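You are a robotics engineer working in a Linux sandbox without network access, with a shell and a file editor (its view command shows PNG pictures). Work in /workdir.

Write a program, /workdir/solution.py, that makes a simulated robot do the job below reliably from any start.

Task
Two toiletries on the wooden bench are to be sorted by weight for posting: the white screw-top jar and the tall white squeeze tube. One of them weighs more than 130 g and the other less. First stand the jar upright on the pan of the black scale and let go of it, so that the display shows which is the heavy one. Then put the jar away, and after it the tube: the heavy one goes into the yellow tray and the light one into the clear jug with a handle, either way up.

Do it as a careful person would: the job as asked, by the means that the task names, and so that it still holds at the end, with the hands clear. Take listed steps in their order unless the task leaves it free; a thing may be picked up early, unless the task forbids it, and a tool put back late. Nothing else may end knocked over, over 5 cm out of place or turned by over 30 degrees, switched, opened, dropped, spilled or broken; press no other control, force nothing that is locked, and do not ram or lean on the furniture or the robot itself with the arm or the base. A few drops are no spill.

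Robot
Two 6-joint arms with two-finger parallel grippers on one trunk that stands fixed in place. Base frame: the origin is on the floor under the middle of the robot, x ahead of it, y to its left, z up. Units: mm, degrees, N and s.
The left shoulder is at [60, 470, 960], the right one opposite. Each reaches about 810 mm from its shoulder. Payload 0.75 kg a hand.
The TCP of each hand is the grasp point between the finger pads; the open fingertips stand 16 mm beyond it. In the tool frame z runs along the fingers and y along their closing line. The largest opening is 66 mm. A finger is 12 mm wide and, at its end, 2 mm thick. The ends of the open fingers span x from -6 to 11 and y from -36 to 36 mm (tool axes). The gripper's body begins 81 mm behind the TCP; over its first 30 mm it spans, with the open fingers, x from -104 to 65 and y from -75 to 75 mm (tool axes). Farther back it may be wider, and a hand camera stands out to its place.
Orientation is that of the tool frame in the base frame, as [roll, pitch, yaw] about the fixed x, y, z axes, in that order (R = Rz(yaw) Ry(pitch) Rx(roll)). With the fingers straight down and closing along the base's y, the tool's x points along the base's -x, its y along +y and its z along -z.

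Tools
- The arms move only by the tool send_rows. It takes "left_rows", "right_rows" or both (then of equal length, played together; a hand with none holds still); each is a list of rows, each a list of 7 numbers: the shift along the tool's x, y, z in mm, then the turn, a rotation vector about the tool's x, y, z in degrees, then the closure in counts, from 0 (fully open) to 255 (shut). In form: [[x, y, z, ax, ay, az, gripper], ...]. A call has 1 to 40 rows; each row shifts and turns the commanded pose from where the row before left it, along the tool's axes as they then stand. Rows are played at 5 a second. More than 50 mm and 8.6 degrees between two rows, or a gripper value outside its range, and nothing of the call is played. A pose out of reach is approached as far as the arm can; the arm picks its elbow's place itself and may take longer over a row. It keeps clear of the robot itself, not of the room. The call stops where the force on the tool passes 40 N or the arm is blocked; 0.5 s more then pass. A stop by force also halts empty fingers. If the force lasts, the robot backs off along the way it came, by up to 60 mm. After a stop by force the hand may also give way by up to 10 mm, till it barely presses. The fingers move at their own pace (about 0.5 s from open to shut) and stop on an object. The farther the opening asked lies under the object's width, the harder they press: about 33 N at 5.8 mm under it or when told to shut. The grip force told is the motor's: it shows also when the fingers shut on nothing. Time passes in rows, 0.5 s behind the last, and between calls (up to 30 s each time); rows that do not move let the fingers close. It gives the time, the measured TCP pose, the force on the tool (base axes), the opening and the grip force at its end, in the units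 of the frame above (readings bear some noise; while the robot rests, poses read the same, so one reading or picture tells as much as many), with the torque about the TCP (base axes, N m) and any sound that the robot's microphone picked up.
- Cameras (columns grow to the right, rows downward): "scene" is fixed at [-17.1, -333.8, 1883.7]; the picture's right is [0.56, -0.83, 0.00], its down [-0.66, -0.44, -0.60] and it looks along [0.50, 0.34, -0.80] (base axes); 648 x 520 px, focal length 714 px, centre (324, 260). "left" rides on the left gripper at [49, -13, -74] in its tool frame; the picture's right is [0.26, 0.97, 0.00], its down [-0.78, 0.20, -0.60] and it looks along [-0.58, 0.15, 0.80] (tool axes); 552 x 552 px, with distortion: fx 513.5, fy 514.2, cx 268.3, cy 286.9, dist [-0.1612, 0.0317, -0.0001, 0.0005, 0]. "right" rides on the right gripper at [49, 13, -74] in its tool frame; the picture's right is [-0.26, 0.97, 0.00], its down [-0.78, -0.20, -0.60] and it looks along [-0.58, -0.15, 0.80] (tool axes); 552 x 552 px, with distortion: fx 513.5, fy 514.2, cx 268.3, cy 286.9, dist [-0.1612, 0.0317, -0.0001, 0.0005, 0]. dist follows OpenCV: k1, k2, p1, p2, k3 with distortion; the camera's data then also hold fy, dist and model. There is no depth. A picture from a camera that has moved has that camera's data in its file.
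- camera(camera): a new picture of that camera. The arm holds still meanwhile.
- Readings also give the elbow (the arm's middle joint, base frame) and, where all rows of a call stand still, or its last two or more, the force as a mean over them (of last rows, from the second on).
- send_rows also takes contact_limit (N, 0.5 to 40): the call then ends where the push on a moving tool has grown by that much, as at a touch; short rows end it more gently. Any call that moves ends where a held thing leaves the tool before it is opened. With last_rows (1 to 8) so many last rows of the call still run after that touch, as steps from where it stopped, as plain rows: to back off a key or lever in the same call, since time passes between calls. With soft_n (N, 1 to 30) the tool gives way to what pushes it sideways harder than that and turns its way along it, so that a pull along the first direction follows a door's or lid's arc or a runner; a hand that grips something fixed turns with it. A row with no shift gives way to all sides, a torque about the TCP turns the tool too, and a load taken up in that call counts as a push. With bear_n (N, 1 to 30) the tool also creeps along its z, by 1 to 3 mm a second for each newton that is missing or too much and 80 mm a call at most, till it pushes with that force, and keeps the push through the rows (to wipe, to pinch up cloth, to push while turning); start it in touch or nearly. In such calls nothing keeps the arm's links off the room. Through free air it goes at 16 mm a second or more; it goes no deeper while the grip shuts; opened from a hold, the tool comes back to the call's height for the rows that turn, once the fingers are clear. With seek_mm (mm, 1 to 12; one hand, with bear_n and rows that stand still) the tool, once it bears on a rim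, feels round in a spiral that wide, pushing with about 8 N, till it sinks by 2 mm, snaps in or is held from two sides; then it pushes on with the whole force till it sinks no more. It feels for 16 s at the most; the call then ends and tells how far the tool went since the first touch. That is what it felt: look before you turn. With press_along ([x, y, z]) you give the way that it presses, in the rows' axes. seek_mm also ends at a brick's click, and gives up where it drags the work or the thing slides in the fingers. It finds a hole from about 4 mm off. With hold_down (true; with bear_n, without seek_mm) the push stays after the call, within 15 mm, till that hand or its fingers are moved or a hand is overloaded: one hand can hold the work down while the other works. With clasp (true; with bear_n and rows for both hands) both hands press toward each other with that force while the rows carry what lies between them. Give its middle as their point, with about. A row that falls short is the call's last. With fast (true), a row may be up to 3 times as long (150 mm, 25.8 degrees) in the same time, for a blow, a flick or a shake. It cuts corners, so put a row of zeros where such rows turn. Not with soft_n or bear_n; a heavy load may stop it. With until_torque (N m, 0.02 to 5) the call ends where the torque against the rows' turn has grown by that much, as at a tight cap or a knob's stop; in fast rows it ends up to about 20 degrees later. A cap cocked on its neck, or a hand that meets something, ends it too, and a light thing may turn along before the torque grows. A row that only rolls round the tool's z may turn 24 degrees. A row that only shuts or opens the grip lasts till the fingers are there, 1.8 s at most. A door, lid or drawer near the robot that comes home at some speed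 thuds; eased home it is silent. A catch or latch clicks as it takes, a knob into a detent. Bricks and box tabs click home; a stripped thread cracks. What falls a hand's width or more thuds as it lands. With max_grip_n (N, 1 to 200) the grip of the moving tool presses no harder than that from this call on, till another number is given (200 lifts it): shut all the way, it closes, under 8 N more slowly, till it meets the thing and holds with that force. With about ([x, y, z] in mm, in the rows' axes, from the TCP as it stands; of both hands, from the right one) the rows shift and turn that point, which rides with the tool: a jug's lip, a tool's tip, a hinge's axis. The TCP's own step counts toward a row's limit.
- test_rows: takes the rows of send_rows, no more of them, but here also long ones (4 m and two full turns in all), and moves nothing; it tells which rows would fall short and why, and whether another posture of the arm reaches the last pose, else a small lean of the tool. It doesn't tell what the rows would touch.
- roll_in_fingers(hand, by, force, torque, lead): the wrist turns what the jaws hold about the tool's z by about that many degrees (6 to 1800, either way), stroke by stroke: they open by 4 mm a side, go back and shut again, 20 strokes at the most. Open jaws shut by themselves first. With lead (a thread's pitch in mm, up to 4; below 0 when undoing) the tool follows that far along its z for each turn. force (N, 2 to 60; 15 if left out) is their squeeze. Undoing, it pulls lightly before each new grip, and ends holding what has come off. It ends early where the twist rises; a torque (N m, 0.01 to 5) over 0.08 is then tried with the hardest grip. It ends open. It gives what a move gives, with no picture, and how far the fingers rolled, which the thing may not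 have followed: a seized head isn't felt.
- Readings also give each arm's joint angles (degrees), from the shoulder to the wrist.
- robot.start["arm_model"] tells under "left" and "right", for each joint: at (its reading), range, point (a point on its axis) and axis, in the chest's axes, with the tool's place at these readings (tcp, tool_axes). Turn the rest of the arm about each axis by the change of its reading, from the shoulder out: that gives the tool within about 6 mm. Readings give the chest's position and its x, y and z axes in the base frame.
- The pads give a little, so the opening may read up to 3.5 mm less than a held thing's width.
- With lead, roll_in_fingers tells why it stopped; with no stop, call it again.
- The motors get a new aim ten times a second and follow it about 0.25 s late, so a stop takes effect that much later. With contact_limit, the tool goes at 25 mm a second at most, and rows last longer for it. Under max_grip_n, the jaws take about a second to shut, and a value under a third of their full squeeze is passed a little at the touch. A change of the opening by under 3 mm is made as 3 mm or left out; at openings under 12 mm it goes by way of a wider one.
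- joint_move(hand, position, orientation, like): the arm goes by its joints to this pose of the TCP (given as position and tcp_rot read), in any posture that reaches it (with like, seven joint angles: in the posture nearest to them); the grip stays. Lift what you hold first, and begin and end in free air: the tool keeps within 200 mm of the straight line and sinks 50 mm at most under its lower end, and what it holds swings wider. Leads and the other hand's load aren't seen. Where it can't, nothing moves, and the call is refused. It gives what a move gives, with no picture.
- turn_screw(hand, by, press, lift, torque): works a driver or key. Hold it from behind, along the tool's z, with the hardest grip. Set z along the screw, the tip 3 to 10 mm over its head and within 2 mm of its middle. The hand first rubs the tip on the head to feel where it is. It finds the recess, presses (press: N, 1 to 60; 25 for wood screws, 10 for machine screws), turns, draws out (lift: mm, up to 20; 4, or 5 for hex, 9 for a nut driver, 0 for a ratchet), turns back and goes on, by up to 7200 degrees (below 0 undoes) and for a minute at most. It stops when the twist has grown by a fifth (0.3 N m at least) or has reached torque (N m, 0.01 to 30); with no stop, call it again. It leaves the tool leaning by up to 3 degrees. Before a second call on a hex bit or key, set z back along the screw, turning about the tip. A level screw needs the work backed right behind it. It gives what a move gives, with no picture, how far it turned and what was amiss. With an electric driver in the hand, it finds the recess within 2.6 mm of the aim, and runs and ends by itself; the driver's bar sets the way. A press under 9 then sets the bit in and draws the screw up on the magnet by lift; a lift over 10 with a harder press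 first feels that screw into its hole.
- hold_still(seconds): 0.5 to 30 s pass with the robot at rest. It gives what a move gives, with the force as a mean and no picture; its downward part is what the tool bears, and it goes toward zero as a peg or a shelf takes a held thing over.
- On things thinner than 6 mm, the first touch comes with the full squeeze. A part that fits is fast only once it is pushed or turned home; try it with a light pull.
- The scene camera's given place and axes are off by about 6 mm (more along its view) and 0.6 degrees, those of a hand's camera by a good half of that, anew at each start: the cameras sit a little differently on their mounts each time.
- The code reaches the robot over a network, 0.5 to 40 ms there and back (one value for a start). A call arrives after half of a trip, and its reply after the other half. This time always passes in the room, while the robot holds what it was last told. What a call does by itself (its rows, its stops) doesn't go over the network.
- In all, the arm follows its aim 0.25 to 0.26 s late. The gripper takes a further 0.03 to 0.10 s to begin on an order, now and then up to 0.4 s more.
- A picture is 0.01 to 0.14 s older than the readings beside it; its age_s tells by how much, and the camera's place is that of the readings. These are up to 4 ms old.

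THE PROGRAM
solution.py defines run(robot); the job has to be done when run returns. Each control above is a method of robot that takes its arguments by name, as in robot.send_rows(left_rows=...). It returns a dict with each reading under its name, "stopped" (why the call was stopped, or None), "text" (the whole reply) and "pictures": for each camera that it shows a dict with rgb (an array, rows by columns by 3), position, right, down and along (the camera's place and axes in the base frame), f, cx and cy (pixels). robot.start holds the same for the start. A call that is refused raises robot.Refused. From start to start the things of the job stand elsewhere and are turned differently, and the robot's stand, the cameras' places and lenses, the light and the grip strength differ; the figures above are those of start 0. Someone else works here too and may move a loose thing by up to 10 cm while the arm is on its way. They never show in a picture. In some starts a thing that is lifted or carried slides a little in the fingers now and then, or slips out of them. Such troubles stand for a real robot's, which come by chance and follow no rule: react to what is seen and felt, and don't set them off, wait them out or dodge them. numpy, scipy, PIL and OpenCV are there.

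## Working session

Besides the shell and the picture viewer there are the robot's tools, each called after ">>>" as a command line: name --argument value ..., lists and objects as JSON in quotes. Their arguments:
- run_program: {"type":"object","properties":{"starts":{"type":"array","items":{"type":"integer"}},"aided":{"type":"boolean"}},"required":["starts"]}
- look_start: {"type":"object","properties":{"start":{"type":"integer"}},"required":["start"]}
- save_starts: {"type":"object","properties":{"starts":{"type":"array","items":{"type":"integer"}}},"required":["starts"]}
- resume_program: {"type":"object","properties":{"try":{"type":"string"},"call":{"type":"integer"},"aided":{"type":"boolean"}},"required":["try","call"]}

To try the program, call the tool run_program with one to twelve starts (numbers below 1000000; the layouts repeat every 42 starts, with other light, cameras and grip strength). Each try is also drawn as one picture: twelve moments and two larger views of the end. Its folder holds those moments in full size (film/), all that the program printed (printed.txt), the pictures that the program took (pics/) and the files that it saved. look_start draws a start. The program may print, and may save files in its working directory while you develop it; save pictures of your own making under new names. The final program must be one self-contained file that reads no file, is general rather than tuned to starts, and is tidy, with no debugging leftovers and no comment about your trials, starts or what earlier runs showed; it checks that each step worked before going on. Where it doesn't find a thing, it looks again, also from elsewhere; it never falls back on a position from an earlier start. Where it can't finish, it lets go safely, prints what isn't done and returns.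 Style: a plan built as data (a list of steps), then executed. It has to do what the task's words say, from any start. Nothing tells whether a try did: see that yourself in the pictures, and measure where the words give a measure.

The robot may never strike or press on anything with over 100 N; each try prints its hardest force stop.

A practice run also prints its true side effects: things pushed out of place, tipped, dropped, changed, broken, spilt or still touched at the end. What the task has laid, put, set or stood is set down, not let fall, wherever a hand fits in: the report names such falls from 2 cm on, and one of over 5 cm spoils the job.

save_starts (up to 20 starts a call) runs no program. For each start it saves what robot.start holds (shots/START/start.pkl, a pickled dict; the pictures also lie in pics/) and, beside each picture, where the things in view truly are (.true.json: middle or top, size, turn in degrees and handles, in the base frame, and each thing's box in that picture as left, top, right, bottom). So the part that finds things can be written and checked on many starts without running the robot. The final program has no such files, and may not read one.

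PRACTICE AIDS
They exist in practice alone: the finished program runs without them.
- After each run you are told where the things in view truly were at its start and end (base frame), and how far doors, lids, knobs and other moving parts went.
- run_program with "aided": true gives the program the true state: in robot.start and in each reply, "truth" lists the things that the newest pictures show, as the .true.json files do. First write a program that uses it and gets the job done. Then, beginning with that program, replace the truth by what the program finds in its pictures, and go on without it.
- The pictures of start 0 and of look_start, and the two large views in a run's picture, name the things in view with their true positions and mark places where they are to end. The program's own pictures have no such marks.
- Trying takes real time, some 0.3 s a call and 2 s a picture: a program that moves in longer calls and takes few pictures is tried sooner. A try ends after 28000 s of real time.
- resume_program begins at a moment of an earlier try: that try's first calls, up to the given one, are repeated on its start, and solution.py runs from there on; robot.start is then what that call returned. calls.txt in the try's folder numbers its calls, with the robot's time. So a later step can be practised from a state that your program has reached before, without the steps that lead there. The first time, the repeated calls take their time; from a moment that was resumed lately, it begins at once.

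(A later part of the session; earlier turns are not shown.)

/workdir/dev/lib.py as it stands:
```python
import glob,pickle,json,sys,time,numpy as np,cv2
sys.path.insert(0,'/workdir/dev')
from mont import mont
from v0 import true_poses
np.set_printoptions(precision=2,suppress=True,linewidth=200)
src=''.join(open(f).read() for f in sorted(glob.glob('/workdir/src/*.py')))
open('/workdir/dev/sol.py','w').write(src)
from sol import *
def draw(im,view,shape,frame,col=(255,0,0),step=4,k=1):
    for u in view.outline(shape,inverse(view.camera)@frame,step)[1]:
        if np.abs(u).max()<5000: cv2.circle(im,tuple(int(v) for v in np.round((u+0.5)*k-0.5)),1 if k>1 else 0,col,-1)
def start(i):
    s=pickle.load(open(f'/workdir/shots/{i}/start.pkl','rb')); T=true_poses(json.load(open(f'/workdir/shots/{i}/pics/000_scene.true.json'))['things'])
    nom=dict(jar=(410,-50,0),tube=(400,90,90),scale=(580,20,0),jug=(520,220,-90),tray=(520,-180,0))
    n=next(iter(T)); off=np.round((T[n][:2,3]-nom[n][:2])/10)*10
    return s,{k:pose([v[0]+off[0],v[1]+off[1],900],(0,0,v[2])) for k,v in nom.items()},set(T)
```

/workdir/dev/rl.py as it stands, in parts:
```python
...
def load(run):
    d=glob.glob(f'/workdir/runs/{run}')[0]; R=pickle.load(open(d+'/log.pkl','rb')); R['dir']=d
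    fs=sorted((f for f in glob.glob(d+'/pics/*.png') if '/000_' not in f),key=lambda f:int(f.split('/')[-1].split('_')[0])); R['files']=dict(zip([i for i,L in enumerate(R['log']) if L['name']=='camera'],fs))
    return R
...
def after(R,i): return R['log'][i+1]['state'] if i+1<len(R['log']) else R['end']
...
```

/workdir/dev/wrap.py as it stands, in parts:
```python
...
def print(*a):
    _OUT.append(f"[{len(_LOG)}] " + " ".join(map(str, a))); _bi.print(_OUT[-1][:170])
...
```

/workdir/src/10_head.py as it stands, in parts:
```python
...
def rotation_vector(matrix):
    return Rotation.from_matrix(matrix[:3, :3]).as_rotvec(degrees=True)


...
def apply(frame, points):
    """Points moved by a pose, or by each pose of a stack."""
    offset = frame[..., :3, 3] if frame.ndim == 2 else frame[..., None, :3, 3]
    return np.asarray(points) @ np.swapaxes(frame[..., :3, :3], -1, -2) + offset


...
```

```bash
cd /workdir && cat src/60_plan.py
```

```text
# ---------------------------------------------------------------- choosing poses and routes

APPROACH = 95
ROUTE_ROOM = 24
ANY_SIDE = tuple(range(0, 360, 15))
FLAT_SIDES = (0, 180, 10, -10, 170, 190, 20, -20, 160, 200)


@dataclass(eq=False)
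class Hold:
    """A way to hold a thing: how high on it the fingertips reach, and from which sides."""
    tips: float
    sides: tuple
    cost: float
    width: float
    shallow: float = 0
    end: np.ndarray = field(default_factory=pose)


HOLDS = {
    "jar": (Hold(52, ANY_SIDE, 0, 50), Hold(61, ANY_SIDE, 0.7, 50), Hold(86, ANY_SIDE, 2, 45),
            Hold(93, ANY_SIDE, 4, 45), Hold(52, ANY_SIDE, 3, 50, shallow=8)),
    "tube": (Hold(100, FLAT_SIDES, 0, 17), Hold(126, FLAT_SIDES, 0.3, 12),
             Hold(136, FLAT_SIDES, 1, 10), Hold(146, FLAT_SIDES, 2.5, 8),
             Hold(35, ANY_SIDE, 5, 30, shallow=8),
             Hold(128, ANY_SIDE, 5, 30, shallow=8, end=KINDS["tube"].upended),
             Hold(144, ANY_SIDE, 5, 30, shallow=8, end=KINDS["tube"].upended)),
}


@dataclass
class Landing:
    """Where a thing can be stood: spots with their costs, and the upright way down to them."""
    spots: np.ndarray
    costs: np.ndarray
    run_in: float


@dataclass
class Grasp:
    arm: Arm
    hold: Hold
    hand: np.ndarray
    on_thing: np.ndarray
    cost: float


class Space:
    """The free room among the things on the bench."""

    def __init__(self, bench, without=None):
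        self.bench, self.without = bench, without

    def gap(self, points):
        return np.minimum(self.bench.gaps(points, self.without), points[..., 2] - BENCH_Z).min(-1)

    def room(self, arm, hands, opening, cargo=None):
        """For each pose, the least spare distance around the arm, the fingers and the cargo."""
        hands = np.reshape(hands, (-1, 4, 4))
        gaps = [self.gap(arm.forearms(hands)) - ARM_RADIUS + 10,
                self.gap(apply(hands, PALM.skin)) - 6,
                self.gap(apply(hands, fingers(round(opening)).skin))]
        if cargo is not None:
            gaps.append(self.gap(apply(hands, cargo)))
        return np.min(gaps, axis=0)

    def cheapest(self, arm, hands, costs, opening, backs, bound):
        """Index and total of the pose whose cost and lack of room add up to the least.

        The room is also taken with the hand drawn back along its fingers by each of `backs`.
        """
        best, order = None, np.argsort(costs)
        for first in range(0, len(order), 12):
            batch = order[first:first + 12]
            batch = batch[costs[batch] < bound]
            if not len(batch):
                break
            room = np.min([self.room(arm, hands[batch] @ pose((0, 0, -back)), opening)
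                           for back in backs], axis=0)
            totals = costs[batch] + 10 * np.maximum(1 - room / ROUTE_ROOM, 0) ** 2
            totals[room < 2] = np.inf
            if totals.min() < bound:
                best, bound = batch[totals.argmin()], totals.min()
        return best, np.inf if best is None else bound

    def route(self, arm, goal, step, cargo=None):
        """The lowest way to the goal that keeps clear of things: up, across and down."""
        start = arm.hand
        ends = list(zip((start, goal), self.room(arm, (start, goal), arm.opening, cargo)))
        heights = start[2, 3], goal[2, 3]
        levels = [max(heights) + rise for rise in (0, 20, 45, 75, 110, 150, 200)]
        best, least_lack = None, np.inf
        for level in [None] + levels:
            corners = [start, goal]
            if level:
                corners[1:1] = [arm.lifted(end, level - end[2, 3]) for end in corners
                                if level > end[2, 3] + 1]
            if not np.isfinite(arm.strain(corners[1:])).all():
                continue
            legs = list(zip(corners, corners[1:]))
            checks = [hand for leg in legs for hand in arm.swing(*leg, 12)]
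            rooms = self.room(arm, checks, arm.opening, cargo)
            wanted = [min(ROUTE_ROOM, *(room - 2 + 0.3 * distance(hand, end) for end, room in ends))
                      for hand in checks]
            lack = max(np.max(wanted - rooms), 0)
            if lack < least_lack and rooms.min() > min(6, ends[0][1] - 2, ends[1][1] - 2):
                best = [hand for leg in legs for hand in (*arm.swing(*leg, step), leg[1])]
                least_lack = lack
            if least_lack == 0:
                break
        if best is None:
            raise Setback(f"the {arm.side} arm finds no free way")
        return best


def reaches(spots):
    """Level distance of each spot from each shoulder."""
    return np.array([np.linalg.norm((spots - at)[..., :2], axis=-1) for at in SHOULDERS.values()])


def landing(bench, holder):
    """The spots on the scale's pan, in the tray or in the jug."""
    kind = KINDS[holder]
    if holder == "scale":
        offsets = np.array(list(product(range(-36, 37, 18), range(-36, 37, 18), (0,))))
        leeway = (22, 22, 1)
    elif holder == "tray":
        offsets = np.array(list(product(range(-40, 41, 20), (-12, 0, 12), (0,))))
        leeway = (30, 15, 1)
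    else:
        # The fingers may not fit into the jug's mouth all the way down.
        offsets = np.outer((0, 5, 9, 13, 17, 22), (0, 0, 1))
        leeway = (1, 1, 4)
    centre = (PAN_X if holder == "scale" else 0, 0, kind.floor)
    spots = apply(bench.frames[holder], offsets + centre)
    costs = ((offsets / leeway) ** 2).sum(1)
    if holder == "scale":
        # Either hand may have to fetch the thing from there.
        costs += ((np.maximum(reaches(spots) - 710, 0) / 25) ** 2).sum(0)
    return Landing(spots, costs - costs.min(), kind.height - kind.floor + 22)


def stopover(bench, holder):
    """Bare spots among the things, from which the hand nearest the holder can go on."""
    places = np.array([frame[:2, 3] for frame in bench.first_frames.values()])
    spots = grid(places.min(0) + (0, -60), places.max(0) + (0, 60), 25)
    spots = np.c_[spots, np.full(len(spots), BENCH_Z)]
    covered = np.any([bench.over(name, spots[:, :2]) for name in bench.frames], axis=0)
    gaps = np.min([bench.gaps(spots + (0, 0, z)) for z in (20, 60, 100)], axis=0)
    side = reaches(bench.middle(holder)).argmin()
    costs = ((reaches(spots)[side] - 500) / 90) ** 2 + ((70 - gaps) / 10) ** 2
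    is_bare = ~covered & (gaps > 45)
    return Landing(spots[is_bare], costs[is_bare], 25)


def choose_placing(space, arm, in_hand, opening, goal, bound=60):
    """The hand's pose that stands a held thing on one of the spots, and the cost of it."""
    spins = np.array([pose(turn=(0, 0, spin)) for spin in range(0, 360, 10)]) @ inverse(in_hand)
    hands = np.tile(spins, (len(goal.spots), 1, 1))
    hands[:, :3, 3] += np.repeat(goal.spots, len(spins), axis=0)
    if not len(hands):
        return None, np.inf
    costs = np.repeat(goal.costs, len(spins))
    costs += (arm.strain(hands) + arm.strain(pose((0, 0, goal.run_in)) @ hands)) / 2
    index, cost = space.cheapest(arm, hands, costs, opening + 6, (0, 45), bound)
    return None if index is None else hands[index], cost


def grasps(arm, name, frame):
    """For each hold and tilt, the costs and poses of taking the thing from each side."""
    for hold, tilt in product(HOLDS[name], range(15, 90, 5)):
        at = (0, 0, hold.tips + 16 * np.cos(np.radians(tilt)))
        on_thing = np.array([hold.end @ pose(at, facing(side, tilt)) for side in hold.sides])
        on_thing = on_thing @ pose((0, 0, -hold.shallow))
        hands = frame @ on_thing
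        costs = arm.strain(hands) + arm.strain(hands @ pose((0, 0, -APPROACH))) / 2
        costs += hold.cost + ((tilt - 40) / 30) ** 2 + (hands[:, 2, 1] / 0.15) ** 2
        if hold.sides is FLAT_SIDES:
            costs += (np.sin(np.radians(hold.sides)) / 0.3) ** 2
        if np.isfinite(costs).any() and KINDS[name].shape.gaps(apply(on_thing[0], PALM.skin)).min() > 14:
            yield costs, hold, hands, on_thing


def choose_grasp(bench, arms, name, goal):
    """The cheapest grasp from which the same hand can also stand the thing at the goal."""
    space = Space(bench, without=name)
    options = [(arm, *option) for arm in arms for option in grasps(arm, name, bench.frames[name])]
    best, bound = None, 45
    for arm, costs, hold, hands, on_thing in sorted(options, key=lambda option: option[1].min()):
        index, cost = space.cheapest(arm, hands, costs, FULL_OPENING, (0, APPROACH / 2, APPROACH), bound)
        if index is not None:
            in_hand = inverse(on_thing[index]) @ hold.end
            cost += choose_placing(space, arm, in_hand, hold.width, goal, bound - cost)[1]
            if cost < bound:
                best, bound = Grasp(arm, hold, hands[index], on_thing[index], cost), cost
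    return best


def vantages(bench, arm, point, best_range):
    """Poses from which the hand's camera looks at a point, the handiest first."""
    space, options = Space(bench), []
    for farther, tilt, aside in product((0, 50, 110, 190), (-10, 0, 10, 20, 30), (0, -22, 22, -45, 45)):
        axes = pose(turn=facing(arm.heading_to(point) + aside, tilt))
        back = apply(axes @ arm.mount, (0, 0, best_range + farther))
        hand = nudged(axes, point - back)
        cost = arm.strain(hand) + farther / 40 + ((tilt - 8) / 14) ** 2 + (aside / 35) ** 2
        options.append((float(cost), hand))
    options.sort(key=lambda option: option[0])
    return (hand for cost, hand in options
            if np.isfinite(cost) and space.room(arm, hand, FULL_OPENING)[0] > 34)
```

```bash
cd /workdir && cat src/70_job.py
```

```text
# ---------------------------------------------------------------- seeing from the hand

HAND_REACHES = (20, 14, 10, 7, 5, 3, 2, 2)
NOT_SEEN = Sighting(None, 0, 0, 0)


def register(bench, arm, view, scene, target, spread_mm, spread_deg):
    """Set the hand's pose right from the known things in its picture.

    The target's own place is refined along with it, and its sighting is returned.
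    What the hand holds counts as the scene camera sees it.
    """
    frames = dict(bench.frames)
    now = arm.corrected(view.camera @ inverse(arm.given_mount))
    spreads = np.array([spread_mm, spread_mm, min(spread_mm, 6), *[spread_deg] * 3, 6, 6, 10])

    def hand(x):
        return pose(x[:3]) @ now @ pose(turn=x[3:6])

    def placed(name, x):
        if name == arm.cargo:
            return hand(x) @ arm.in_hand
        return nudged(frames[name], (x[6], x[7], 0), (0, 0, x[8])) if name == target else frames[name]

    def from_hand(name):
        return Term(view, KINDS[name].shape, lambda x: inverse(hand(x) @ arm.mount) @ placed(name, x),
                    bench.unhidden(view, name, frames[name]))

    def from_scene(name, free):
        return Term(scene, KINDS[name].shape, lambda x: inverse(scene.camera) @ placed(name, x), free, 0.4)

    def settle(start):
        view.camera = hand(start) @ arm.mount
        terms = [from_hand(name) for name in frames] + scene_terms
        x = fit(terms, spreads, HAND_REACHES, start)
        return sum(term.evidence(x) for term in terms) - 0.01 * np.sum((x / spreads) ** 2), x

    scene_terms = []
    if target in frames:
        scene_terms.append(from_scene(target, bench.unhidden(scene, target, frames[target])))
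    if arm.cargo:
        beside_arm = scene.valid.copy()
        arm.hide_in(scene, beside_arm, 1, with_cargo=False)
        scene_terms.append(from_scene(arm.cargo, beside_arm))
    guesses = [now] + [camera @ inverse(arm.mount) for camera in
                       rough_cameras(view, frames, now @ arm.mount, spread_mm, 2.5 * spread_deg)]
    starts = [np.r_[guess[:3, 3] - now[:3, 3], rotation_vector(inverse(now) @ guess), 0, 0, 0]
              for guess in guesses]
    evidence, x = max(map(settle, starts), key=lambda result: result[0])
    if evidence < 0.15:
        view.camera = now @ arm.mount
        return NOT_SEEN
    view.camera = hand(x) @ arm.mount
    arm.shift, arm.twist, arm.is_registered = arm.shift + x[:3], arm.twist @ rotation(x[3:6]), True
    sighting = bench.judge(view, target, placed(target, x)) if target in frames else NOT_SEEN
    if sighting.support > 0.35:
        bench.frames[target] = sighting.frame
    return sighting


def find_in_hand(arm, view):
    """The held thing's pose in the hand, allowing for its sliding and swinging in the fingers."""
    shape, to_camera = KINDS[arm.cargo].shape, inverse(arm.mount)
    down = -arm.hand[2, :3] * (1, 0, 1)
    down /= np.linalg.norm(down)

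    def in_hand(x):
        shift = x[0] * down + x[1] * np.cross((0, 1, 0), down) + (0, x[2], 0)
        return pose(shift, x[3:]) @ arm.in_hand

    def rough_score(x):
        _, pixels, normals = view.outline(shape, to_camera @ in_hand(x), 2)
        return (sample(edges, pixels) * doubled(normals)).sum()

    edges = view.soft_edges(6)
    term = Term(view, shape, lambda x: to_camera @ in_hand(x), view.free)
    spreads = np.array([8, 3, 1, 1.5, 5, 1.5])
    guesses = np.array(list(product(range(-6, 31, 3), (-5, 0, 5), (0,), (0,), range(-20, 21, 10), (0,))))
    scores = np.array([rough_score(x) for x in guesses])
    starts = [np.zeros(6), *guesses[peaks(guesses * (1, 1, 0, 0, 0.4, 0), scores, 5, 2)]]
    x = max((fit([term], spreads, HAND_REACHES, start) for start in starts),
            key=lambda x: term.evidence(x) - 0.005 * np.sum((x / spreads) ** 2))
    return in_hand(x) if term.evidence(x) > 0.05 else arm.in_hand


def rough_cameras(view, frames, camera, span_mm, span_deg):
    """A few poses near the camera's at which the things' outlines meet edges best."""
    to_camera, points, tips = inverse(camera), [], []
    for name, frame in frames.items():
        own, pixels, normals = view.outline(KINDS[name].shape, to_camera @ frame, 7)
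        depths = apply(to_camera @ frame, own)[:, 2:]
        near = (np.abs(pixels - view.centre) < 380).all(1) & (depths[:, 0] > 20)
        for store, places in ((points, pixels), (tips, pixels + normals)):
            store.append((np.c_[(places - view.centre) / view.focal, np.ones(len(own))] * depths)[near])
    points, tips = np.vstack(points), np.vstack(tips)
    if len(points) < 10:
        return []
    edges = view.soft_edges(4)
    angles = np.arange(-span_deg, span_deg + 0.1, 0.8)
    turns = np.array(list(product(angles, angles, np.linspace(-span_deg, span_deg, 5) / 2)))
    matrices = Rotation.from_rotvec(turns, degrees=True).as_matrix().astype(np.float32)
    shifts = rosette(1.3 * span_mm)
    scores = []
    for shift in shifts @ camera[:3, :3]:
        pixels, ends = (view.project((p - shift).astype(np.float32) @ matrices) for p in (points, tips))
        scores.append((sample(edges, pixels) * doubled(ends - pixels)).sum((1, 2)))
    scores = np.array(scores)
    return [pose(shifts[scores[:, k].argmax()]) @ camera @ pose(turn=turns[k])
            for k in peaks(turns * (1, 1, 0.4), scores.max(0), 1.5, 3)]


# ---------------------------------------------------------------- the job

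class Job:
    def __init__(self, robot):
        self.robot = robot
        self.arms = [Arm(robot, "left"), Arm(robot, "right")]
        self.bench = Bench()
        self.scene = None
        self.destinations = {}
        self.grasp = None

    @property
    def carrier(self):
        return next((arm for arm in self.arms if arm.cargo), None)

    # Looking

    def picture(self, camera):
        return View(self.robot.camera(camera=camera)["pictures"][camera])

    def look_at_scene(self):
        """A new scene picture; returns how each thing that is not in a hand was found."""
        self.scene = self.picture("scene")
        for arm in self.arms:
            arm.hide_in(self.scene, self.scene.free, 5)
        held = self.carrier and self.carrier.cargo
        return {name: self.bench.update(self.scene, name) for name in KINDS if name != held}

    def look_from_hand(self, arm, target, spread_mm=7, spread_deg=2.2):
        """A picture from the hand, which sets its pose right; returns it and the target's sighting."""
        view = self.picture(arm.side)
        hand = view.camera @ inverse(arm.mount)
        view.cover(view.free, fingers(round(arm.opening)), hand, 8)
        if arm.cargo:
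            arm.in_hand = find_in_hand(arm, view)
            view.cover(view.free, KINDS[arm.cargo].shape, hand @ arm.in_hand, 8)
        if not arm.is_registered:
            spread_mm, spread_deg = 14, 3.5
        return view, register(self.bench, arm, view, self.scene, target, spread_mm, spread_deg)

    def search_with_hands(self, name):
        """Look over the bench from several places, beginning where the thing was last."""
        places = [np.array([x, y, BENCH_Z]) for x, y in product((500, 650), (0, -250, 250))]
        if name in self.bench.frames:
            places.insert(0, self.bench.middle(name))
            del self.bench.frames[name]
        for place in places:
            for arm in sorted(self.arms, key=lambda arm: np.linalg.norm(arm.shoulder - place)):
                vantage = next(vantages(self.bench, arm, place, 420), None)
                if vantage is not None:
                    self.travel(arm, vantage)
                    view, _ = self.look_from_hand(arm, None)
                    self.park(arm)
                    if self.bench.update(view, name) == "moved":
                        return
        raise Setback(f"the {name} is nowhere to be seen")

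    def survey(self):
        """Find every thing, with the arms out of the way."""
        for arm in self.arms:
            self.park(arm)
        for name, state in self.look_at_scene().items():
            if state == "lost" or (state == "hidden" and name not in self.bench.frames):
                self.search_with_hands(name)
        if self.bench.first_view is None:
            self.bench.first_view, self.bench.first_frames = self.scene, dict(self.bench.frames)

    # Moving

    def travel(self, arm, goal):
        if arm.cargo:
            cargo = apply(arm.in_hand, KINDS[arm.cargo].shape.skin[::5])
            arm.follow(Space(self.bench).route(arm, goal, 18, cargo))
        else:
            arm.follow(Space(self.bench).route(arm, goal, 32))

    def park(self, arm):
        goal = arm.hand_at(arm.park_joints)
        if distance(arm.hand, goal) > 40:
            self.travel(arm, goal)

    def withdraw(self, arm, run_up=0):
        """Take the open fingers away from what they are around."""
        if run_up:
            arm.go_straight(arm.lifted(arm.hand, run_up), 10)
        for back, rise in ((APPROACH, 15), (60, 25), (30, 40), (0, 60)):
            goal = arm.lifted(arm.hand @ pose((0, 0, -back)), rise)
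            if np.isfinite(arm.strain(goal)):
                arm.go_straight(goal, 14)
                break
        if arm.closure:
            arm.set_opening(FULL_OPENING)

    # Picking and placing

    def plan_grasp(self, name, holder):
        """A grasp that gets the thing to the holder, or else to a handier spot on the bench."""
        for spots in (landing, stopover):
            self.grasp = choose_grasp(self.bench, self.arms, name, spots(self.bench, holder))
            if self.grasp:
                return self.grasp.arm
        raise Setback(f"no hand can get at the {name}")

    def aim(self, arm, name, spread_mm, spread_deg):
        """The grasp's pose after a fresh look at the thing from the hand."""
        if self.look_from_hand(arm, name, spread_mm, spread_deg)[1].support < 0.3:
            raise Setback(f"the {name} is not in front of the hand")
        return self.bench.frames[name] @ self.grasp.on_thing

    def pick(self, name, holder):
        arm = self.plan_grasp(name, holder)
        vantage = next(vantages(self.bench, arm, self.bench.middle(name), 320), None)
        if vantage is not None:
            self.travel(arm, vantage)
            self.look_at_scene()
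            self.look_from_hand(arm, name)
            if self.plan_grasp(name, holder) is not arm:
                raise Setback(f"the {name} is now for the other hand")
        self.travel(arm, self.grasp.hand @ pose((0, 0, -APPROACH)))
        if "moved" in self.look_at_scene().values():
            raise Setback("something on the bench was moved")
        arm.go_straight(self.aim(arm, name, 7, 2.2) @ pose((0, 0, -48)), 12, tolerance=3)
        goal = self.aim(arm, name, 3, 1)
        for _ in range(3):
            arm.go_straight(goal, 9, tolerance=2.5)
            goal = self.aim(arm, name, 3, 1)
            if distance(arm.hand, goal) < 5:
                break
        arm.in_hand = inverse(arm.hand) @ self.bench.frames[name]
        arm.set_opening(0)
        if not 0.4 * self.grasp.hold.width < arm.opening < self.grasp.hold.width + 12:
            raise Setback(f"the fingers closed to {arm.opening} mm on the {name}")
        # The fingers centre the thing between them and square it to their faces.
        pinch = apply(arm.in_hand, (0, 0, self.grasp.on_thing[2, 3]))
        square = np.degrees(np.cross((0, 1, 0), arm.in_hand[:3, 2]) * arm.in_hand[1, 2])
        arm.in_hand = pose(pinch * (1, 0, 1), square) @ pose(-pinch) @ arm.in_hand
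        arm.cargo = name
        inside = [KINDS[h].height for h in ("tray", "jug") if self.bench.holds(h, name)]
        del self.bench.frames[name]
        arm.go_straight(arm.lifted(arm.hand, 35 + sum(inside)), 9)

    def watch_cargo(self, arm, spread_mm, spread_deg):
        """See how the thing sits in the hand and where that is; tell whether the bench is as it was."""
        if arm.opening < 2:
            raise Setback(f"the {arm.cargo} has slipped out")
        is_still = "moved" not in self.look_at_scene().values()
        self.look_from_hand(arm, None, spread_mm, spread_deg)
        return is_still

    def plan_placing(self, arm, holder, choices):
        """The hand's pose for setting its cargo down, and the upright way down to it."""
        in_hand = arm.in_hand @ self.grasp.hold.end
        for spots in choices:
            goal = spots(self.bench, holder)
            hand, _ = choose_placing(Space(self.bench), arm, in_hand, self.grasp.hold.width, goal)
            if hand is not None:
                return hand, goal.run_in
        raise Setback(f"there is no place in reach for the {arm.cargo}")

    def lower(self, arm, goal):
        """Lower the cargo in small steps until something bears it or the fingers fit no deeper."""
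        foot = (goal @ arm.in_hand @ self.grasp.hold.end)[:3, 3]
        reaches_floor = foot[2] - self.bench.ground(arm.cargo, foot[None, :2])[0] < 1
        for height in np.arange(arm.hand[2, 3] - goal[2, 3] - 4, -28 if reaches_floor else -8, -4):
            arm.follow([raised(goal, height)], learn=False)
            if arm.hand[2, 3] - goal[2, 3] - height > 7:
                return
        if reaches_floor:
            raise Setback(f"nothing bears the {arm.cargo}")

    def release(self, arm):
        name, frame = arm.cargo, arm.hand @ arm.in_hand
        openings = np.minimum(arm.opening + np.array([26, 18, 10]), FULL_OPENING)
        roomy = [o for o in openings if Space(self.bench).room(arm, arm.hand, o)[0] > 4]
        arm.set_opening(max(roomy, default=openings[-1]))
        arm.cargo = None
        if frame[2, 2] > 0:
            ground = self.bench.ground(name, frame[None, :2, 3])[0]
            frame = pose((*frame[:2, 3], ground), rotation_vector(frame) * (0, 0, 1))
        self.bench.frames[name] = frame
        self.withdraw(arm, 0 if roomy else 30)

    def set_down(self, holder, choices=(landing, stopover)):
        arm = self.carrier
        self.watch_cargo(arm, 3, 1)
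        for _ in range(4):
            goal, run_in = self.plan_placing(arm, holder, choices)
            standing = goal @ arm.in_hand
            self.travel(arm, raised(goal, run_in))
            if self.watch_cargo(arm, 6, 1.8):
                break
        arm.go_straight(raised(standing @ inverse(arm.in_hand), run_in), 9, tolerance=5)
        arm.go_straight(raised(standing @ inverse(arm.in_hand), 18), 9, tolerance=5)
        if not self.watch_cargo(arm, 3, 1):
            raise Setback("something on the bench was moved")
        self.lower(arm, standing @ inverse(arm.in_hand))
        self.release(arm)

    def recover(self):
        """Bring the hands into a state from which a step can begin anew."""
        for arm in self.arms:
            if arm.cargo and arm.opening < 2:
                self.bench.frames[arm.cargo] = arm.hand @ arm.in_hand
                arm.cargo = None
            if arm.cargo:
                arm.go_straight(arm.lifted(arm.hand, 40), 9)
                self.look_at_scene()
                continue
            if arm.closure:
                arm.set_opening(FULL_OPENING)
            if Space(self.bench).room(arm, arm.hand, arm.opening)[0] < 15:
                self.withdraw(arm)

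    # The steps of the plan

    def put(self, name, holder):
        for _ in range(4):
            if not self.carrier:
                self.survey()
                if self.bench.holds(holder, name):
                    return
                self.pick(name, holder)
            self.set_down(holder)
        raise Setback(f"the {name} does not stay where it is put")

    def weigh(self, name, other):
        self.put(name, "scale")
        grams = self.read_scale()
        print(f"The {name} weighs {grams} g.")
        heavy, light = (name, other) if grams > LIMIT_G else (other, name)
        self.destinations = {heavy: "tray", light: "jug"}

    def read_scale(self):
        display = apply(self.bench.frames["scale"], (DISPLAY_X, 0, KINDS["scale"].floor))
        for skip, arm in product((0, 3, 6), sorted(self.arms, key=lambda arm: not arm.is_registered)):
            vantage = next(islice(vantages(self.bench, arm, display, 260), skip, None), None)
            if vantage is None:
                continue
            self.travel(arm, vantage)
            self.look_at_scene()
            view, scale = self.look_from_hand(arm, "scale")
            if scale.support > 0.3:
                grams = read_display(view, scale.frame, self.bench.unhidden(view, "scale", scale.frame))
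                if grams:
                    return grams
            self.park(arm)
        raise Setback("the display cannot be read")

    def put_away(self, name):
        self.put(name, self.destinations[name])

    def confirm(self, *names):
        for name in names:
            self.put_away(name)

    def attempt(self, step):
        for tries in range(TRIES_PER_STEP):
            try:
                if tries:
                    self.recover()
                getattr(self, step.action)(*step.things)
                return True
            except (Setback, self.robot.Refused) as why:
                print(f"Setback at '{step.words}': {why}")
        return False

    def give_up(self):
        """Stand down what is still held, and clear the hands."""
        for _ in range(3):
            try:
                self.recover()
                if self.carrier:
                    self.set_down(self.destinations.get(self.carrier.cargo, "scale"), (stopover,))
                for arm in self.arms:
                    self.park(arm)
                return
            except (Setback, self.robot.Refused) as why:
                print(f"Setback at letting go: {why}")


@dataclass(frozen=True)
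class Step:
    words: str
    action: str
    things: tuple = ()


TRIES_PER_STEP = 8
PLAN = [
    Step("find the things on the bench", "survey"),
    Step("stand the jar on the scale", "put", ("jar", "scale")),
    Step("read the jar's weight", "weigh", ("jar", "tube")),
    Step("put the jar away", "put_away", ("jar",)),
    Step("put the tube away", "put_away", ("tube",)),
    Step("see that both are where they belong", "confirm", ("jar", "tube")),
]


def run(robot):
    job = Job(robot)
    for index, step in enumerate(PLAN):
        if not job.attempt(step):
            job.give_up()
            print("Not done:", "; ".join(left.words for left in PLAN[index:]))
            return
    print("Done:", ", ".join(f"the {name} is in the {holder}" for name, holder in job.destinations.items()))
```

```bash
cd /workdir && cat dev/rl.py dev/wrap.py dev/build.sh; python3 dev/rl.py 008_start1 b 70 124
```

```text
from lib import *
import sol
def load(run):
    d=glob.glob(f'/workdir/runs/{run}')[0]; R=pickle.load(open(d+'/log.pkl','rb')); R['dir']=d
    fs=sorted((f for f in glob.glob(d+'/pics/*.png') if '/000_' not in f),key=lambda f:int(f.split('/')[-1].split('_')[0])); R['files']=dict(zip([i for i,L in enumerate(R['log']) if L['name']=='camera'],fs))
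    return R
def pic(R,i):
    L=R['log'][i]; c=L['args']['camera']; p=dict(L['reply']['pictures'][c]); p['rgb']=cv2.imread(R['files'][i])[...,::-1].copy(); return c,p
def after(R,i): return R['log'][i+1]['state'] if i+1<len(R['log']) else R['end']
def view(R,i):
    c,p=pic(R,i); v=View(p); st=after(R,i)
    if c!='scene':
        a=st['arms'][c]; v.camera=pose(a['shift'])@v.camera@inverse(a['given'])@pose(turn=a['twist'])@a['mount']
        v.cover(v.free,fingers(round(a['opening'])),v.camera@inverse(a['mount']),8)
    return c,v,st
def overlay(R,i):
    c,v,st=view(R,i); im=v.rgb.astype(np.uint8).copy()
    for n,f in st['frames'].items(): draw(im,v,KINDS[n].shape,f,(255,0,0),step=2 if c!='scene' else 4)
    for s,a in st['arms'].items():
        if c in('scene',s):
            draw(im,v,fingers(round(a['opening']),False),a['hand'],(0,255,0),step=1.5 if c!='scene' else 3)
            if a['cargo']: draw(im,v,KINDS[a['cargo']].shape,a['hand']@a['in_hand'],(0,0,255),step=1.5 if c!='scene' else 4)
    if c!='scene': im=im[::-1,::-1].copy()
    cv2.putText(im,f"{i+1} {'/'.join(R['log'][i]['where'][1:-2][-2:])}",(5,22),0,0.7,(255,255,0),2); return im
def brief(R,a=0,b=999):
    last={}
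    for i,L in enumerate(R['log']):
        o=L['reply']; st=after(R,i); ch=''
        for x in o.get('truth',[]):
            if x['name'] in('vitamin jar','hand cream tube','measuring jug','pocket finds tray inside','dosing scale pan'):
                c=np.array(x.get('centre',x.get('top'))); k=x['name']
                if k in last and np.abs(c-last[k][0]).max()>1.5: ch+=f" {k.split()[-1]}->{c.astype(int)} t{x.get('tilt')}"
                last[k]=(c,)
        if not a<=i+1<=b: continue
        w='/'.join(L['where'][1:-1][-4:])
        if L['name']=='camera':
            c=L['args']['camera']; e=''
            if c!='scene': A=st['arms'][c]; e=f"shift {A['shift'].round(1)} tw {rotation_vector(A['twist']).round(1)}"
            print(i+1,c,e,ch)
        else:
            s=[k for k in L['args'] if k.endswith('_rows')][0][:-5]; A=st['arms'][s]; F=np.linalg.norm(o[s+'_force'])
            print(i+1,s[0],w.replace('/follow/send',''),len(L['args'][s+'_rows']),'t%.0f'%o['time_s'],A['hand'][:3,3].round().astype(int),'F%.0f w%.1f'%(F,o[s+'_opening']),o['stopped'] or '')
if __name__=='__main__':
    R=load(sys.argv[1])
    if sys.argv[2]=='b': brief(R,*map(int,sys.argv[3:]))
    else: mont([overlay(R,int(i)-1) for i in sys.argv[3:]],int(sys.argv[2]),'/workdir/dev/m1.png',0.75)


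# ======== development wrapper
import pickle as _pk, time as _time, traceback as _tb, copy as _cp, builtins as _bi
_LOG = []
_OUT = []
def print(*a):
    _OUT.append(f"[{len(_LOG)}] " + " ".join(map(str, a))); _bi.print(_OUT[-1][:170])
class _Proxy:
    def __init__(s, r):
        s.r = r; s.start = r.start; s.Refused = r.Refused; s.job = None
    def _state(s):
        j = s.job
        if j is None: return None
        return dict(frames=_cp.deepcopy(j.bench.frames), arms={a.side: dict(hand=a.hand, reading=a.reading, shift=a.shift.copy(), twist=a.twist.copy(), mount=a.mount, given=a.given_mount, cargo=a.cargo, in_hand=a.in_hand, opening=a.opening, command=a.command, forward=a.forward.copy(), lag=a.learned_lag.copy()) for a in j.arms})
    def _call(s, name, k):
        st = s._state(); where = [f.name for f in _tb.extract_stack()[:-2]]; where = where[where.index("attempt") + 1:] if "attempt" in where else where[-3:]
        o = getattr(s.r, name)(**k)
        lite = dict(o); lite["pictures"] = {c: {a: b for a, b in p.items() if a != "rgb"} for c, p in o.get("pictures", {}).items()}
        _LOG.append(dict(name=name, args=k, reply=lite, state=st, where=where, cpu=_time.process_time()))
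        return o
    def send_rows(s, **k): return s._call("send_rows", k)
    def camera(s, **k): return s._call("camera", k)
_run = run
_init = Job.__init__
def _job_init(self, robot):
    _init(self, robot); robot.job = self
Job.__init__ = _job_init
#EXTRA
def run(robot):
    p = _Proxy(robot)
    try: _run(p)
    except Exception: print("CRASH", _tb.format_exc()[-400:]); _bi.print(_tb.format_exc()[-600:])
    _pk.dump(dict(start=robot.start, log=_LOG, out=_OUT, end=p._state()), open("log.pkl", "wb"))
#!/bin/bash
cd /workdir
if [ "$1" = final ]; then cat src/*.py > solution.py
else cat src/*.py dev/wrap.py > solution.py
 if [ -n "$1" ]; then python3 - "$1" <<'P'
import sys
s=open('/workdir/solution.py').read(); open('/workdir/solution.py','w').write(s.replace('#EXTRA',open(sys.argv[1]).read()))
P
 fi
fi
python3 -c "import ast;ast.parse(open('/workdir/solution.py').read())" && wc -l solution.py
70 r put/set_down/lower/follow 1 t102 [ 522 -163  978] F5 w47.7 
71 r put/set_down/lower/follow 1 t102 [ 523 -163  975] F5 w47.7 
72 r put/set_down/lower/follow 1 t103 [ 524 -166  971] F5 w47.7 
73 r put/set_down/lower/follow 1 t104 [ 525 -166  966] F4 w47.7 
74 r put/set_down/lower/follow 1 t105 [ 525 -166  965] F7 w47.7 
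75 r put/set_down/lower/follow 1 t105 [ 526 -166  965] F10 w47.7 
76 r put/set_down/lower/follow 1 t106 [ 526 -166  965] F11 w47.7 
77 r put/set_down/release/set_opening 2 t107 [ 526 -167  956] F6 w65.7 
78 r release/withdraw/go_straight/follow 8 t109 [ 451 -167 1029] F17 w65.7 
79 r survey/park/travel/follow 27 t115 [ 159 -704 1150] F7 w65.7 
80 scene  
81 scene  
82 l put/pick/travel/follow 18 t120 [ 248  202 1160] F7 w66.0 
83 scene  
84 left shift [-12.2   8.5   2.7] tw [-1.4  0.7 -2.5] 
85 l put/pick/travel/follow 10 t124 [ 384  148 1116] F14 w66.0 
86 scene  
87 left shift [-16.2  10.    1.9] tw [ 0.7  2.2 -1.8] 
88 l put/pick/go_straight/follow 4 t126 [ 390  127 1087] F7 w66.0 
89 l put/pick/go_straight/follow 1 t126 [ 386  125 1079] F7 w66.0 
90 left shift [-17.5   9.8   3.1] tw [ 0.8  2.1 -1.6] 
91 l put/pick/go_straight/follow 6 t128 [ 382   96 1040] F5 w66.0 
92 l put/pick/go_straight/follow 1 t129 [ 381   95 1033] F18 w66.0 
93 l put/pick/go_straight/follow 1 t130 [ 382   95 1035] F14 w66.0 
94 l put/pick/go_straight/follow 1 t131 [ 383   95 1041] F12 w66.0 
95 left shift [-19.9   9.3   4.3] tw [ 0.8  2.3 -1.7] 
96 l put/pick/go_straight/follow 1 t132 [ 383  101 1040] F20 w66.0 
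97 left shift [-20.7  10.6   5.9] tw [ 0.8  2.6 -1.7] 
98 l put/pick/go_straight/follow 1 t133 [ 381  107 1040] F19 w66.0 
99 left shift [-21.   11.    6.4] tw [ 0.9  2.7 -1.7] 
100 l put/pick/set_opening 2 t135 [ 381  108 1040] F11 w15.2 
101 l put/pick/go_straight/follow 4 t136 [ 381  109 1075] F9 w15.2 
102 scene  
103 left shift [-22.   11.2   8.7] tw [ 0.4  3.2 -1.5] 
104 l put/set_down/travel/follow 23 t142 [ 509  223 1185] F24 w15.2 
105 scene  
106 left shift [-22.   11.2   8.7] tw [ 0.4  3.2 -1.5] 
107 l put/set_down/go_straight/follow 1 t143 [ 509  225 1182] F23 w15.2 
108 l put/set_down/go_straight/follow 14 t146 [ 513  227 1062] F6 w15.0 
109 l put/set_down/go_straight/follow 1 t147 [ 511  225 1058] F6 w15.0 
110 scene  
111 left shift [-20.4  10.6  11.3] tw [-0.2  2.4 -1.3] 
112 l put/set_down/lower/follow 1 t148 [ 508  223 1058] F17 w15.0 
113 l put/set_down/lower/follow 1 t149 [ 511  227 1054] F7 w15.0 
114 l put/set_down/lower/follow 1 t150 [ 511  227 1050] F7 w15.0 
115 l put/set_down/lower/follow 1 t150 [ 511  225 1048] F13 w15.0 
116 l put/set_down/lower/follow 1 t151 [ 512  224 1048] F18 w15.0 
117 l put/set_down/lower/follow 1 t152 [ 511  225 1048] F19 w15.0 
118 l put/set_down/release/set_opening 2 t154 [ 512  225 1048] F3 w41.0 
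119 l release/withdraw/go_straight/follow 8 t156 [ 463  257 1135] F8 w41.0 
120 l set_down/release/withdraw/set_opening 2 t157 [ 462  258 1135] F8 w66.0 
121 l survey/park/travel/follow 19 t161 [ 145  701 1162] F8 w66.0 
122 scene  
123 scene  
124 scene  
```

```bash
cd /workdir && python3 dev/rl.py 008_start1 3 80 86 102 106 111 122; python3 - <<'P'
import sys; sys.path.insert(0,'dev')
from rl import *
R=load('008_start1')
for i,L in enumerate(R['log']):
    for x in L['reply'].get('truth',[]):
        if 'jug' in x['name'] and L['name']=='camera' and L['args']['camera']=='scene':
            f=after(R,i)['frames'].get('jug')
            print(i+1,x['name'],x.get('centre',x.get('top')),x.get('yaw',x.get('turn')), None if f is None else (f[:3,3].round(),rotation_vector(f).round()))
print(R['out'])
P
cat runs/008_start1/printed.txt; ls runs/008_start1
```

```text
3 measuring jug [520.0, 198.0, 963.0] 90.0 (array([505., 226., 900.]), array([ -0.,  -0., -90.]))
4 measuring jug [520.0, 198.0, 963.0] 90.0 (array([505., 226., 900.]), array([ -0.,  -0., -90.]))
6 measuring jug [520.0, 198.0, 963.0] 90.0 (array([505., 226., 900.]), array([ -0.,  -0., -90.]))
9 measuring jug [520.0, 198.0, 963.0] 90.0 (array([505., 226., 900.]), array([ -0.,  -0., -90.]))
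17 measuring jug [520.0, 198.0, 963.0] 90.0 (array([505., 226., 900.]), array([ -0.,  -0., -90.]))
20 measuring jug [520.0, 198.0, 963.0] 90.0 (array([505., 226., 900.]), array([ -0.,  -0., -90.]))
24 measuring jug [520.0, 198.0, 963.0] 90.0 (array([505., 226., 900.]), array([ -0.,  -0., -90.]))
36 measuring jug [520.0, 198.0, 963.0] 90.0 (array([505., 226., 900.]), array([ -0.,  -0., -90.]))
37 measuring jug [520.0, 198.0, 963.0] 90.0 (array([505., 226., 900.]), array([ -0.,  -0., -90.]))
39 measuring jug [520.0, 198.0, 963.0] 90.0 (array([505., 226., 900.]), array([ -0.,  -0., -90.]))
43 measuring jug [520.0, 198.0, 963.0] 90.0 (array([505., 226., 900.]), array([ -0.,  -0., -90.]))
46 measuring jug [520.0, 198.0, 963.0] 90.0 (array([505., 226., 900.]), array([ -0.,  -0., -90.]))
48 measuring jug [520.0, 198.0, 963.0] 90.0 (array([505., 226., 900.]), array([ -0.,  -0., -90.]))
51 measuring jug [520.0, 198.0, 963.0] 90.0 (array([505., 226., 900.]), array([ -0.,  -0., -90.]))
60 measuring jug [520.0, 198.0, 963.0] 90.0 (array([505., 226., 900.]), array([ -0.,  -0., -90.]))
63 measuring jug [520.0, 198.0, 963.0] 90.0 (array([505., 226., 900.]), array([ -0.,  -0., -90.]))
67 measuring jug [520.0, 198.0, 963.0] 90.0 (array([505., 226., 900.]), array([ -0.,  -0., -90.]))
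80 measuring jug [520.0, 198.0, 963.0] 90.0 (array([505., 226., 900.]), array([ -0.,  -0., -90.]))
81 measuring jug [520.0, 198.0, 963.0] 90.0 (array([505., 226., 900.]), array([ -0.,  -0., -90.]))
83 measuring jug [520.0, 198.0, 963.0] 90.0 (array([505., 226., 900.]), array([ -0.,  -0., -90.]))
86 measuring jug [520.0, 198.0, 963.0] 90.0 (array([505., 226., 900.]), array([ -0.,  -0., -90.]))
102 measuring jug [520.0, 198.0, 963.0] 90.0 (array([505., 226., 900.]), array([ -0.,  -0., -90.]))
105 measuring jug [520.0, 198.0, 963.0] 90.0 (array([505., 226., 900.]), array([ -0.,  -0., -90.]))
110 measuring jug [543.0, 205.0, 963.0] 54.0 (array([505., 226., 900.]), array([ -0.,  -0., -90.]))
122 measuring jug [543.0, 205.0, 963.0] 54.0 (array([541., 230., 900.]), array([  -0.,   -0., -126.]))
123 measuring jug [543.0, 205.0, 963.0] 54.0 (array([541., 230., 900.]), array([  -0.,   -0., -126.]))
124 measuring jug [543.0, 205.0, 963.0] 54.0 (array([541., 230., 900.]), array([  -0.,   -0., -126.]))
['[44] The jar weighs 161 g.', '[124] Done: the jar is in the tray, the tube is in the jug']
[44] The jar weighs 161 g.
[124] Done: the jar is in the tray, the tube is in the jug
calls.txt
film
film.png
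log.pkl
pics
printed.txt
solution.py
```

View /workdir/dev/m1.png

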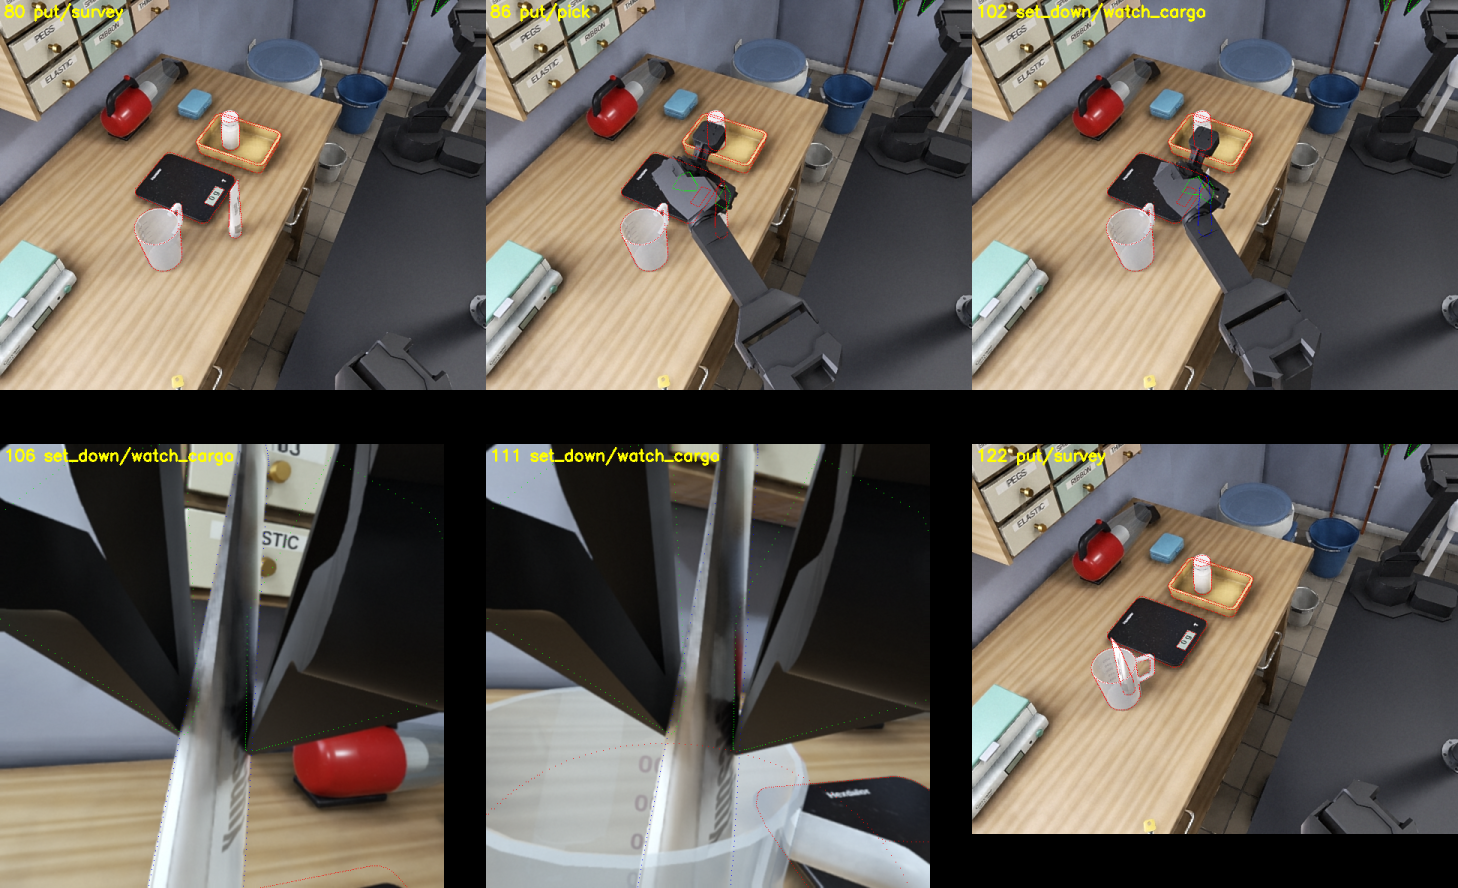

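```bash
cd /workdir && python3 - <<'P'
import sys; sys.path.insert(0,'dev')
from rl import *
R=load('008_start1')
for i,L in enumerate(R['log']):
    if i+1<80 or L['name']!='camera': continue
    st=after(R,i); A=st['arms']['left']
    for x in L['reply'].get('truth',[]):
        if 'tube' in x['name']:
            e=A['hand']@A['in_hand'] if A['cargo'] else st['frames']['tube']
            print(i+1,L['args']['camera'],{k:v for k,v in x.items() if k not in('name','box','size')}, apply(e,(0,0,90)).round(), e[:3,2].round(2), 'tool z',A['hand'][:3,2].round(2))
P
python3 dev/rl.py 008_start1 3 99 103 105 110 106 111
```

```text
80 scene {'centre': [400.0, 90.0, 990.0], 'yaw': 90.0, 'tilt': 0, 'foot_top_z': [900.0, 1080.0]} [386.  98. 990.] [0. 0. 1.] tool z [-0.02 -0.03 -1.  ]
81 scene {'centre': [400.0, 90.0, 990.0], 'yaw': 90.0, 'tilt': 0, 'foot_top_z': [900.0, 1080.0]} [386.  98. 990.] [0. 0. 1.] tool z [-0.02 -0.03 -1.  ]
83 scene {'centre': [400.0, 90.0, 990.0], 'yaw': 90.0, 'tilt': 0, 'foot_top_z': [900.0, 1080.0]} [386.  98. 990.] [0. 0. 1.] tool z [ 0.13 -0.12 -0.98]
84 left {'centre': [400.0, 90.0, 990.0], 'yaw': 90.0, 'tilt': 0, 'foot_top_z': [900.0, 1080.0]} [385.  98. 990.] [0. 0. 1.] tool z [ 0.15 -0.12 -0.98]
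86 scene {'centre': [400.0, 90.0, 990.0], 'yaw': 90.0, 'tilt': 0, 'foot_top_z': [900.0, 1080.0]} [385.  98. 990.] [0. 0. 1.] tool z [-0.01 -0.56 -0.83]
87 left {'centre': [400.0, 90.0, 990.0], 'yaw': 90.0, 'tilt': 0, 'foot_top_z': [900.0, 1080.0]} [384.  98. 990.] [0. 0. 1.] tool z [-0.04 -0.54 -0.84]
90 left {'centre': [400.0, 90.0, 990.0], 'yaw': 90.0, 'tilt': 0, 'foot_top_z': [900.0, 1080.0]} [384.  95. 990.] [0. 0. 1.] tool z [-0.01 -0.58 -0.81]
95 left {'centre': [400.0, 90.0, 990.0], 'yaw': 90.0, 'tilt': 0, 'foot_top_z': [900.0, 1080.0]} [382. 100. 990.] [0. 0. 1.] tool z [-0.02 -0.57 -0.82]
97 left {'centre': [400.0, 90.0, 990.0], 'yaw': 90.0, 'tilt': 0, 'foot_top_z': [900.0, 1080.0]} [381. 108. 990.] [0. 0. 1.] tool z [-0.03 -0.58 -0.82]
99 left {'centre': [400.0, 90.0, 990.0], 'yaw': 90.0, 'tilt': 0, 'foot_top_z': [900.0, 1080.0]} [380. 113. 990.] [0. 0. 1.] tool z [-0.03 -0.57 -0.82]
102 scene {'centre': [402.0, 92.0, 1025.0], 'yaw': 91.0, 'tilt': 1, 'foot_top_z': [935.0, 1115.0]} [ 382.  115. 1025.] [-0.   -0.01  1.  ] tool z [-0.02 -0.57 -0.82]
103 left {'centre': [402.0, 92.0, 1025.0], 'yaw': 91.0, 'tilt': 1, 'foot_top_z': [935.0, 1116.0]} [ 379.  117. 1033.] [ 0.01 -0.06  1.  ] tool z [-0.01 -0.56 -0.83]
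105 scene {'centre': [540.0, 209.0, 1134.0], 'yaw': 151.0, 'tilt': 4, 'foot_top_z': [1043.0, 1226.0]} [ 504.  224. 1140.] [-0.01  0.01  1.  ] tool z [ 0.53 -0.31 -0.79]
106 left {'centre': [539.0, 209.0, 1134.0], 'yaw': 151.0, 'tilt': 4, 'foot_top_z': [1042.0, 1226.0]} [ 503.  225. 1140.] [ 0.03 -0.01  1.  ] tool z [ 0.53 -0.31 -0.79]
110 scene {'centre': [544.0, 206.0, 1008.0], 'yaw': 149.0, 'tilt': 12, 'foot_top_z': [915.0, 1101.0]} [ 506.  227. 1013.] [0. 0. 1.] tool z [ 0.55 -0.33 -0.77]
111 left {'centre': [544.0, 206.0, 1008.0], 'yaw': 149.0, 'tilt': 12, 'foot_top_z': [915.0, 1101.0]} [ 511.  225. 1017.] [-0.08  0.03  1.  ] tool z [ 0.56 -0.33 -0.76]
122 scene {'centre': [550.0, 207.0, 994.0], 'yaw': 154.0, 'tilt': 0, 'foot_top_z': [904.0, 1084.0]} [535. 213. 995.] [0. 0. 1.] tool z [-0.01 -0.07 -1.  ]
123 scene {'centre': [550.0, 207.0, 994.0], 'yaw': 154.0, 'tilt': 0, 'foot_top_z': [904.0, 1084.0]} [535. 213. 995.] [0. 0. 1.] tool z [-0.01 -0.07 -1.  ]
124 scene {'centre': [550.0, 207.0, 994.0], 'yaw': 154.0, 'tilt': 0, 'foot_top_z': [904.0, 1084.0]} [535. 213. 995.] [0. 0. 1.] tool z [-0.01 -0.07 -1.  ]
```

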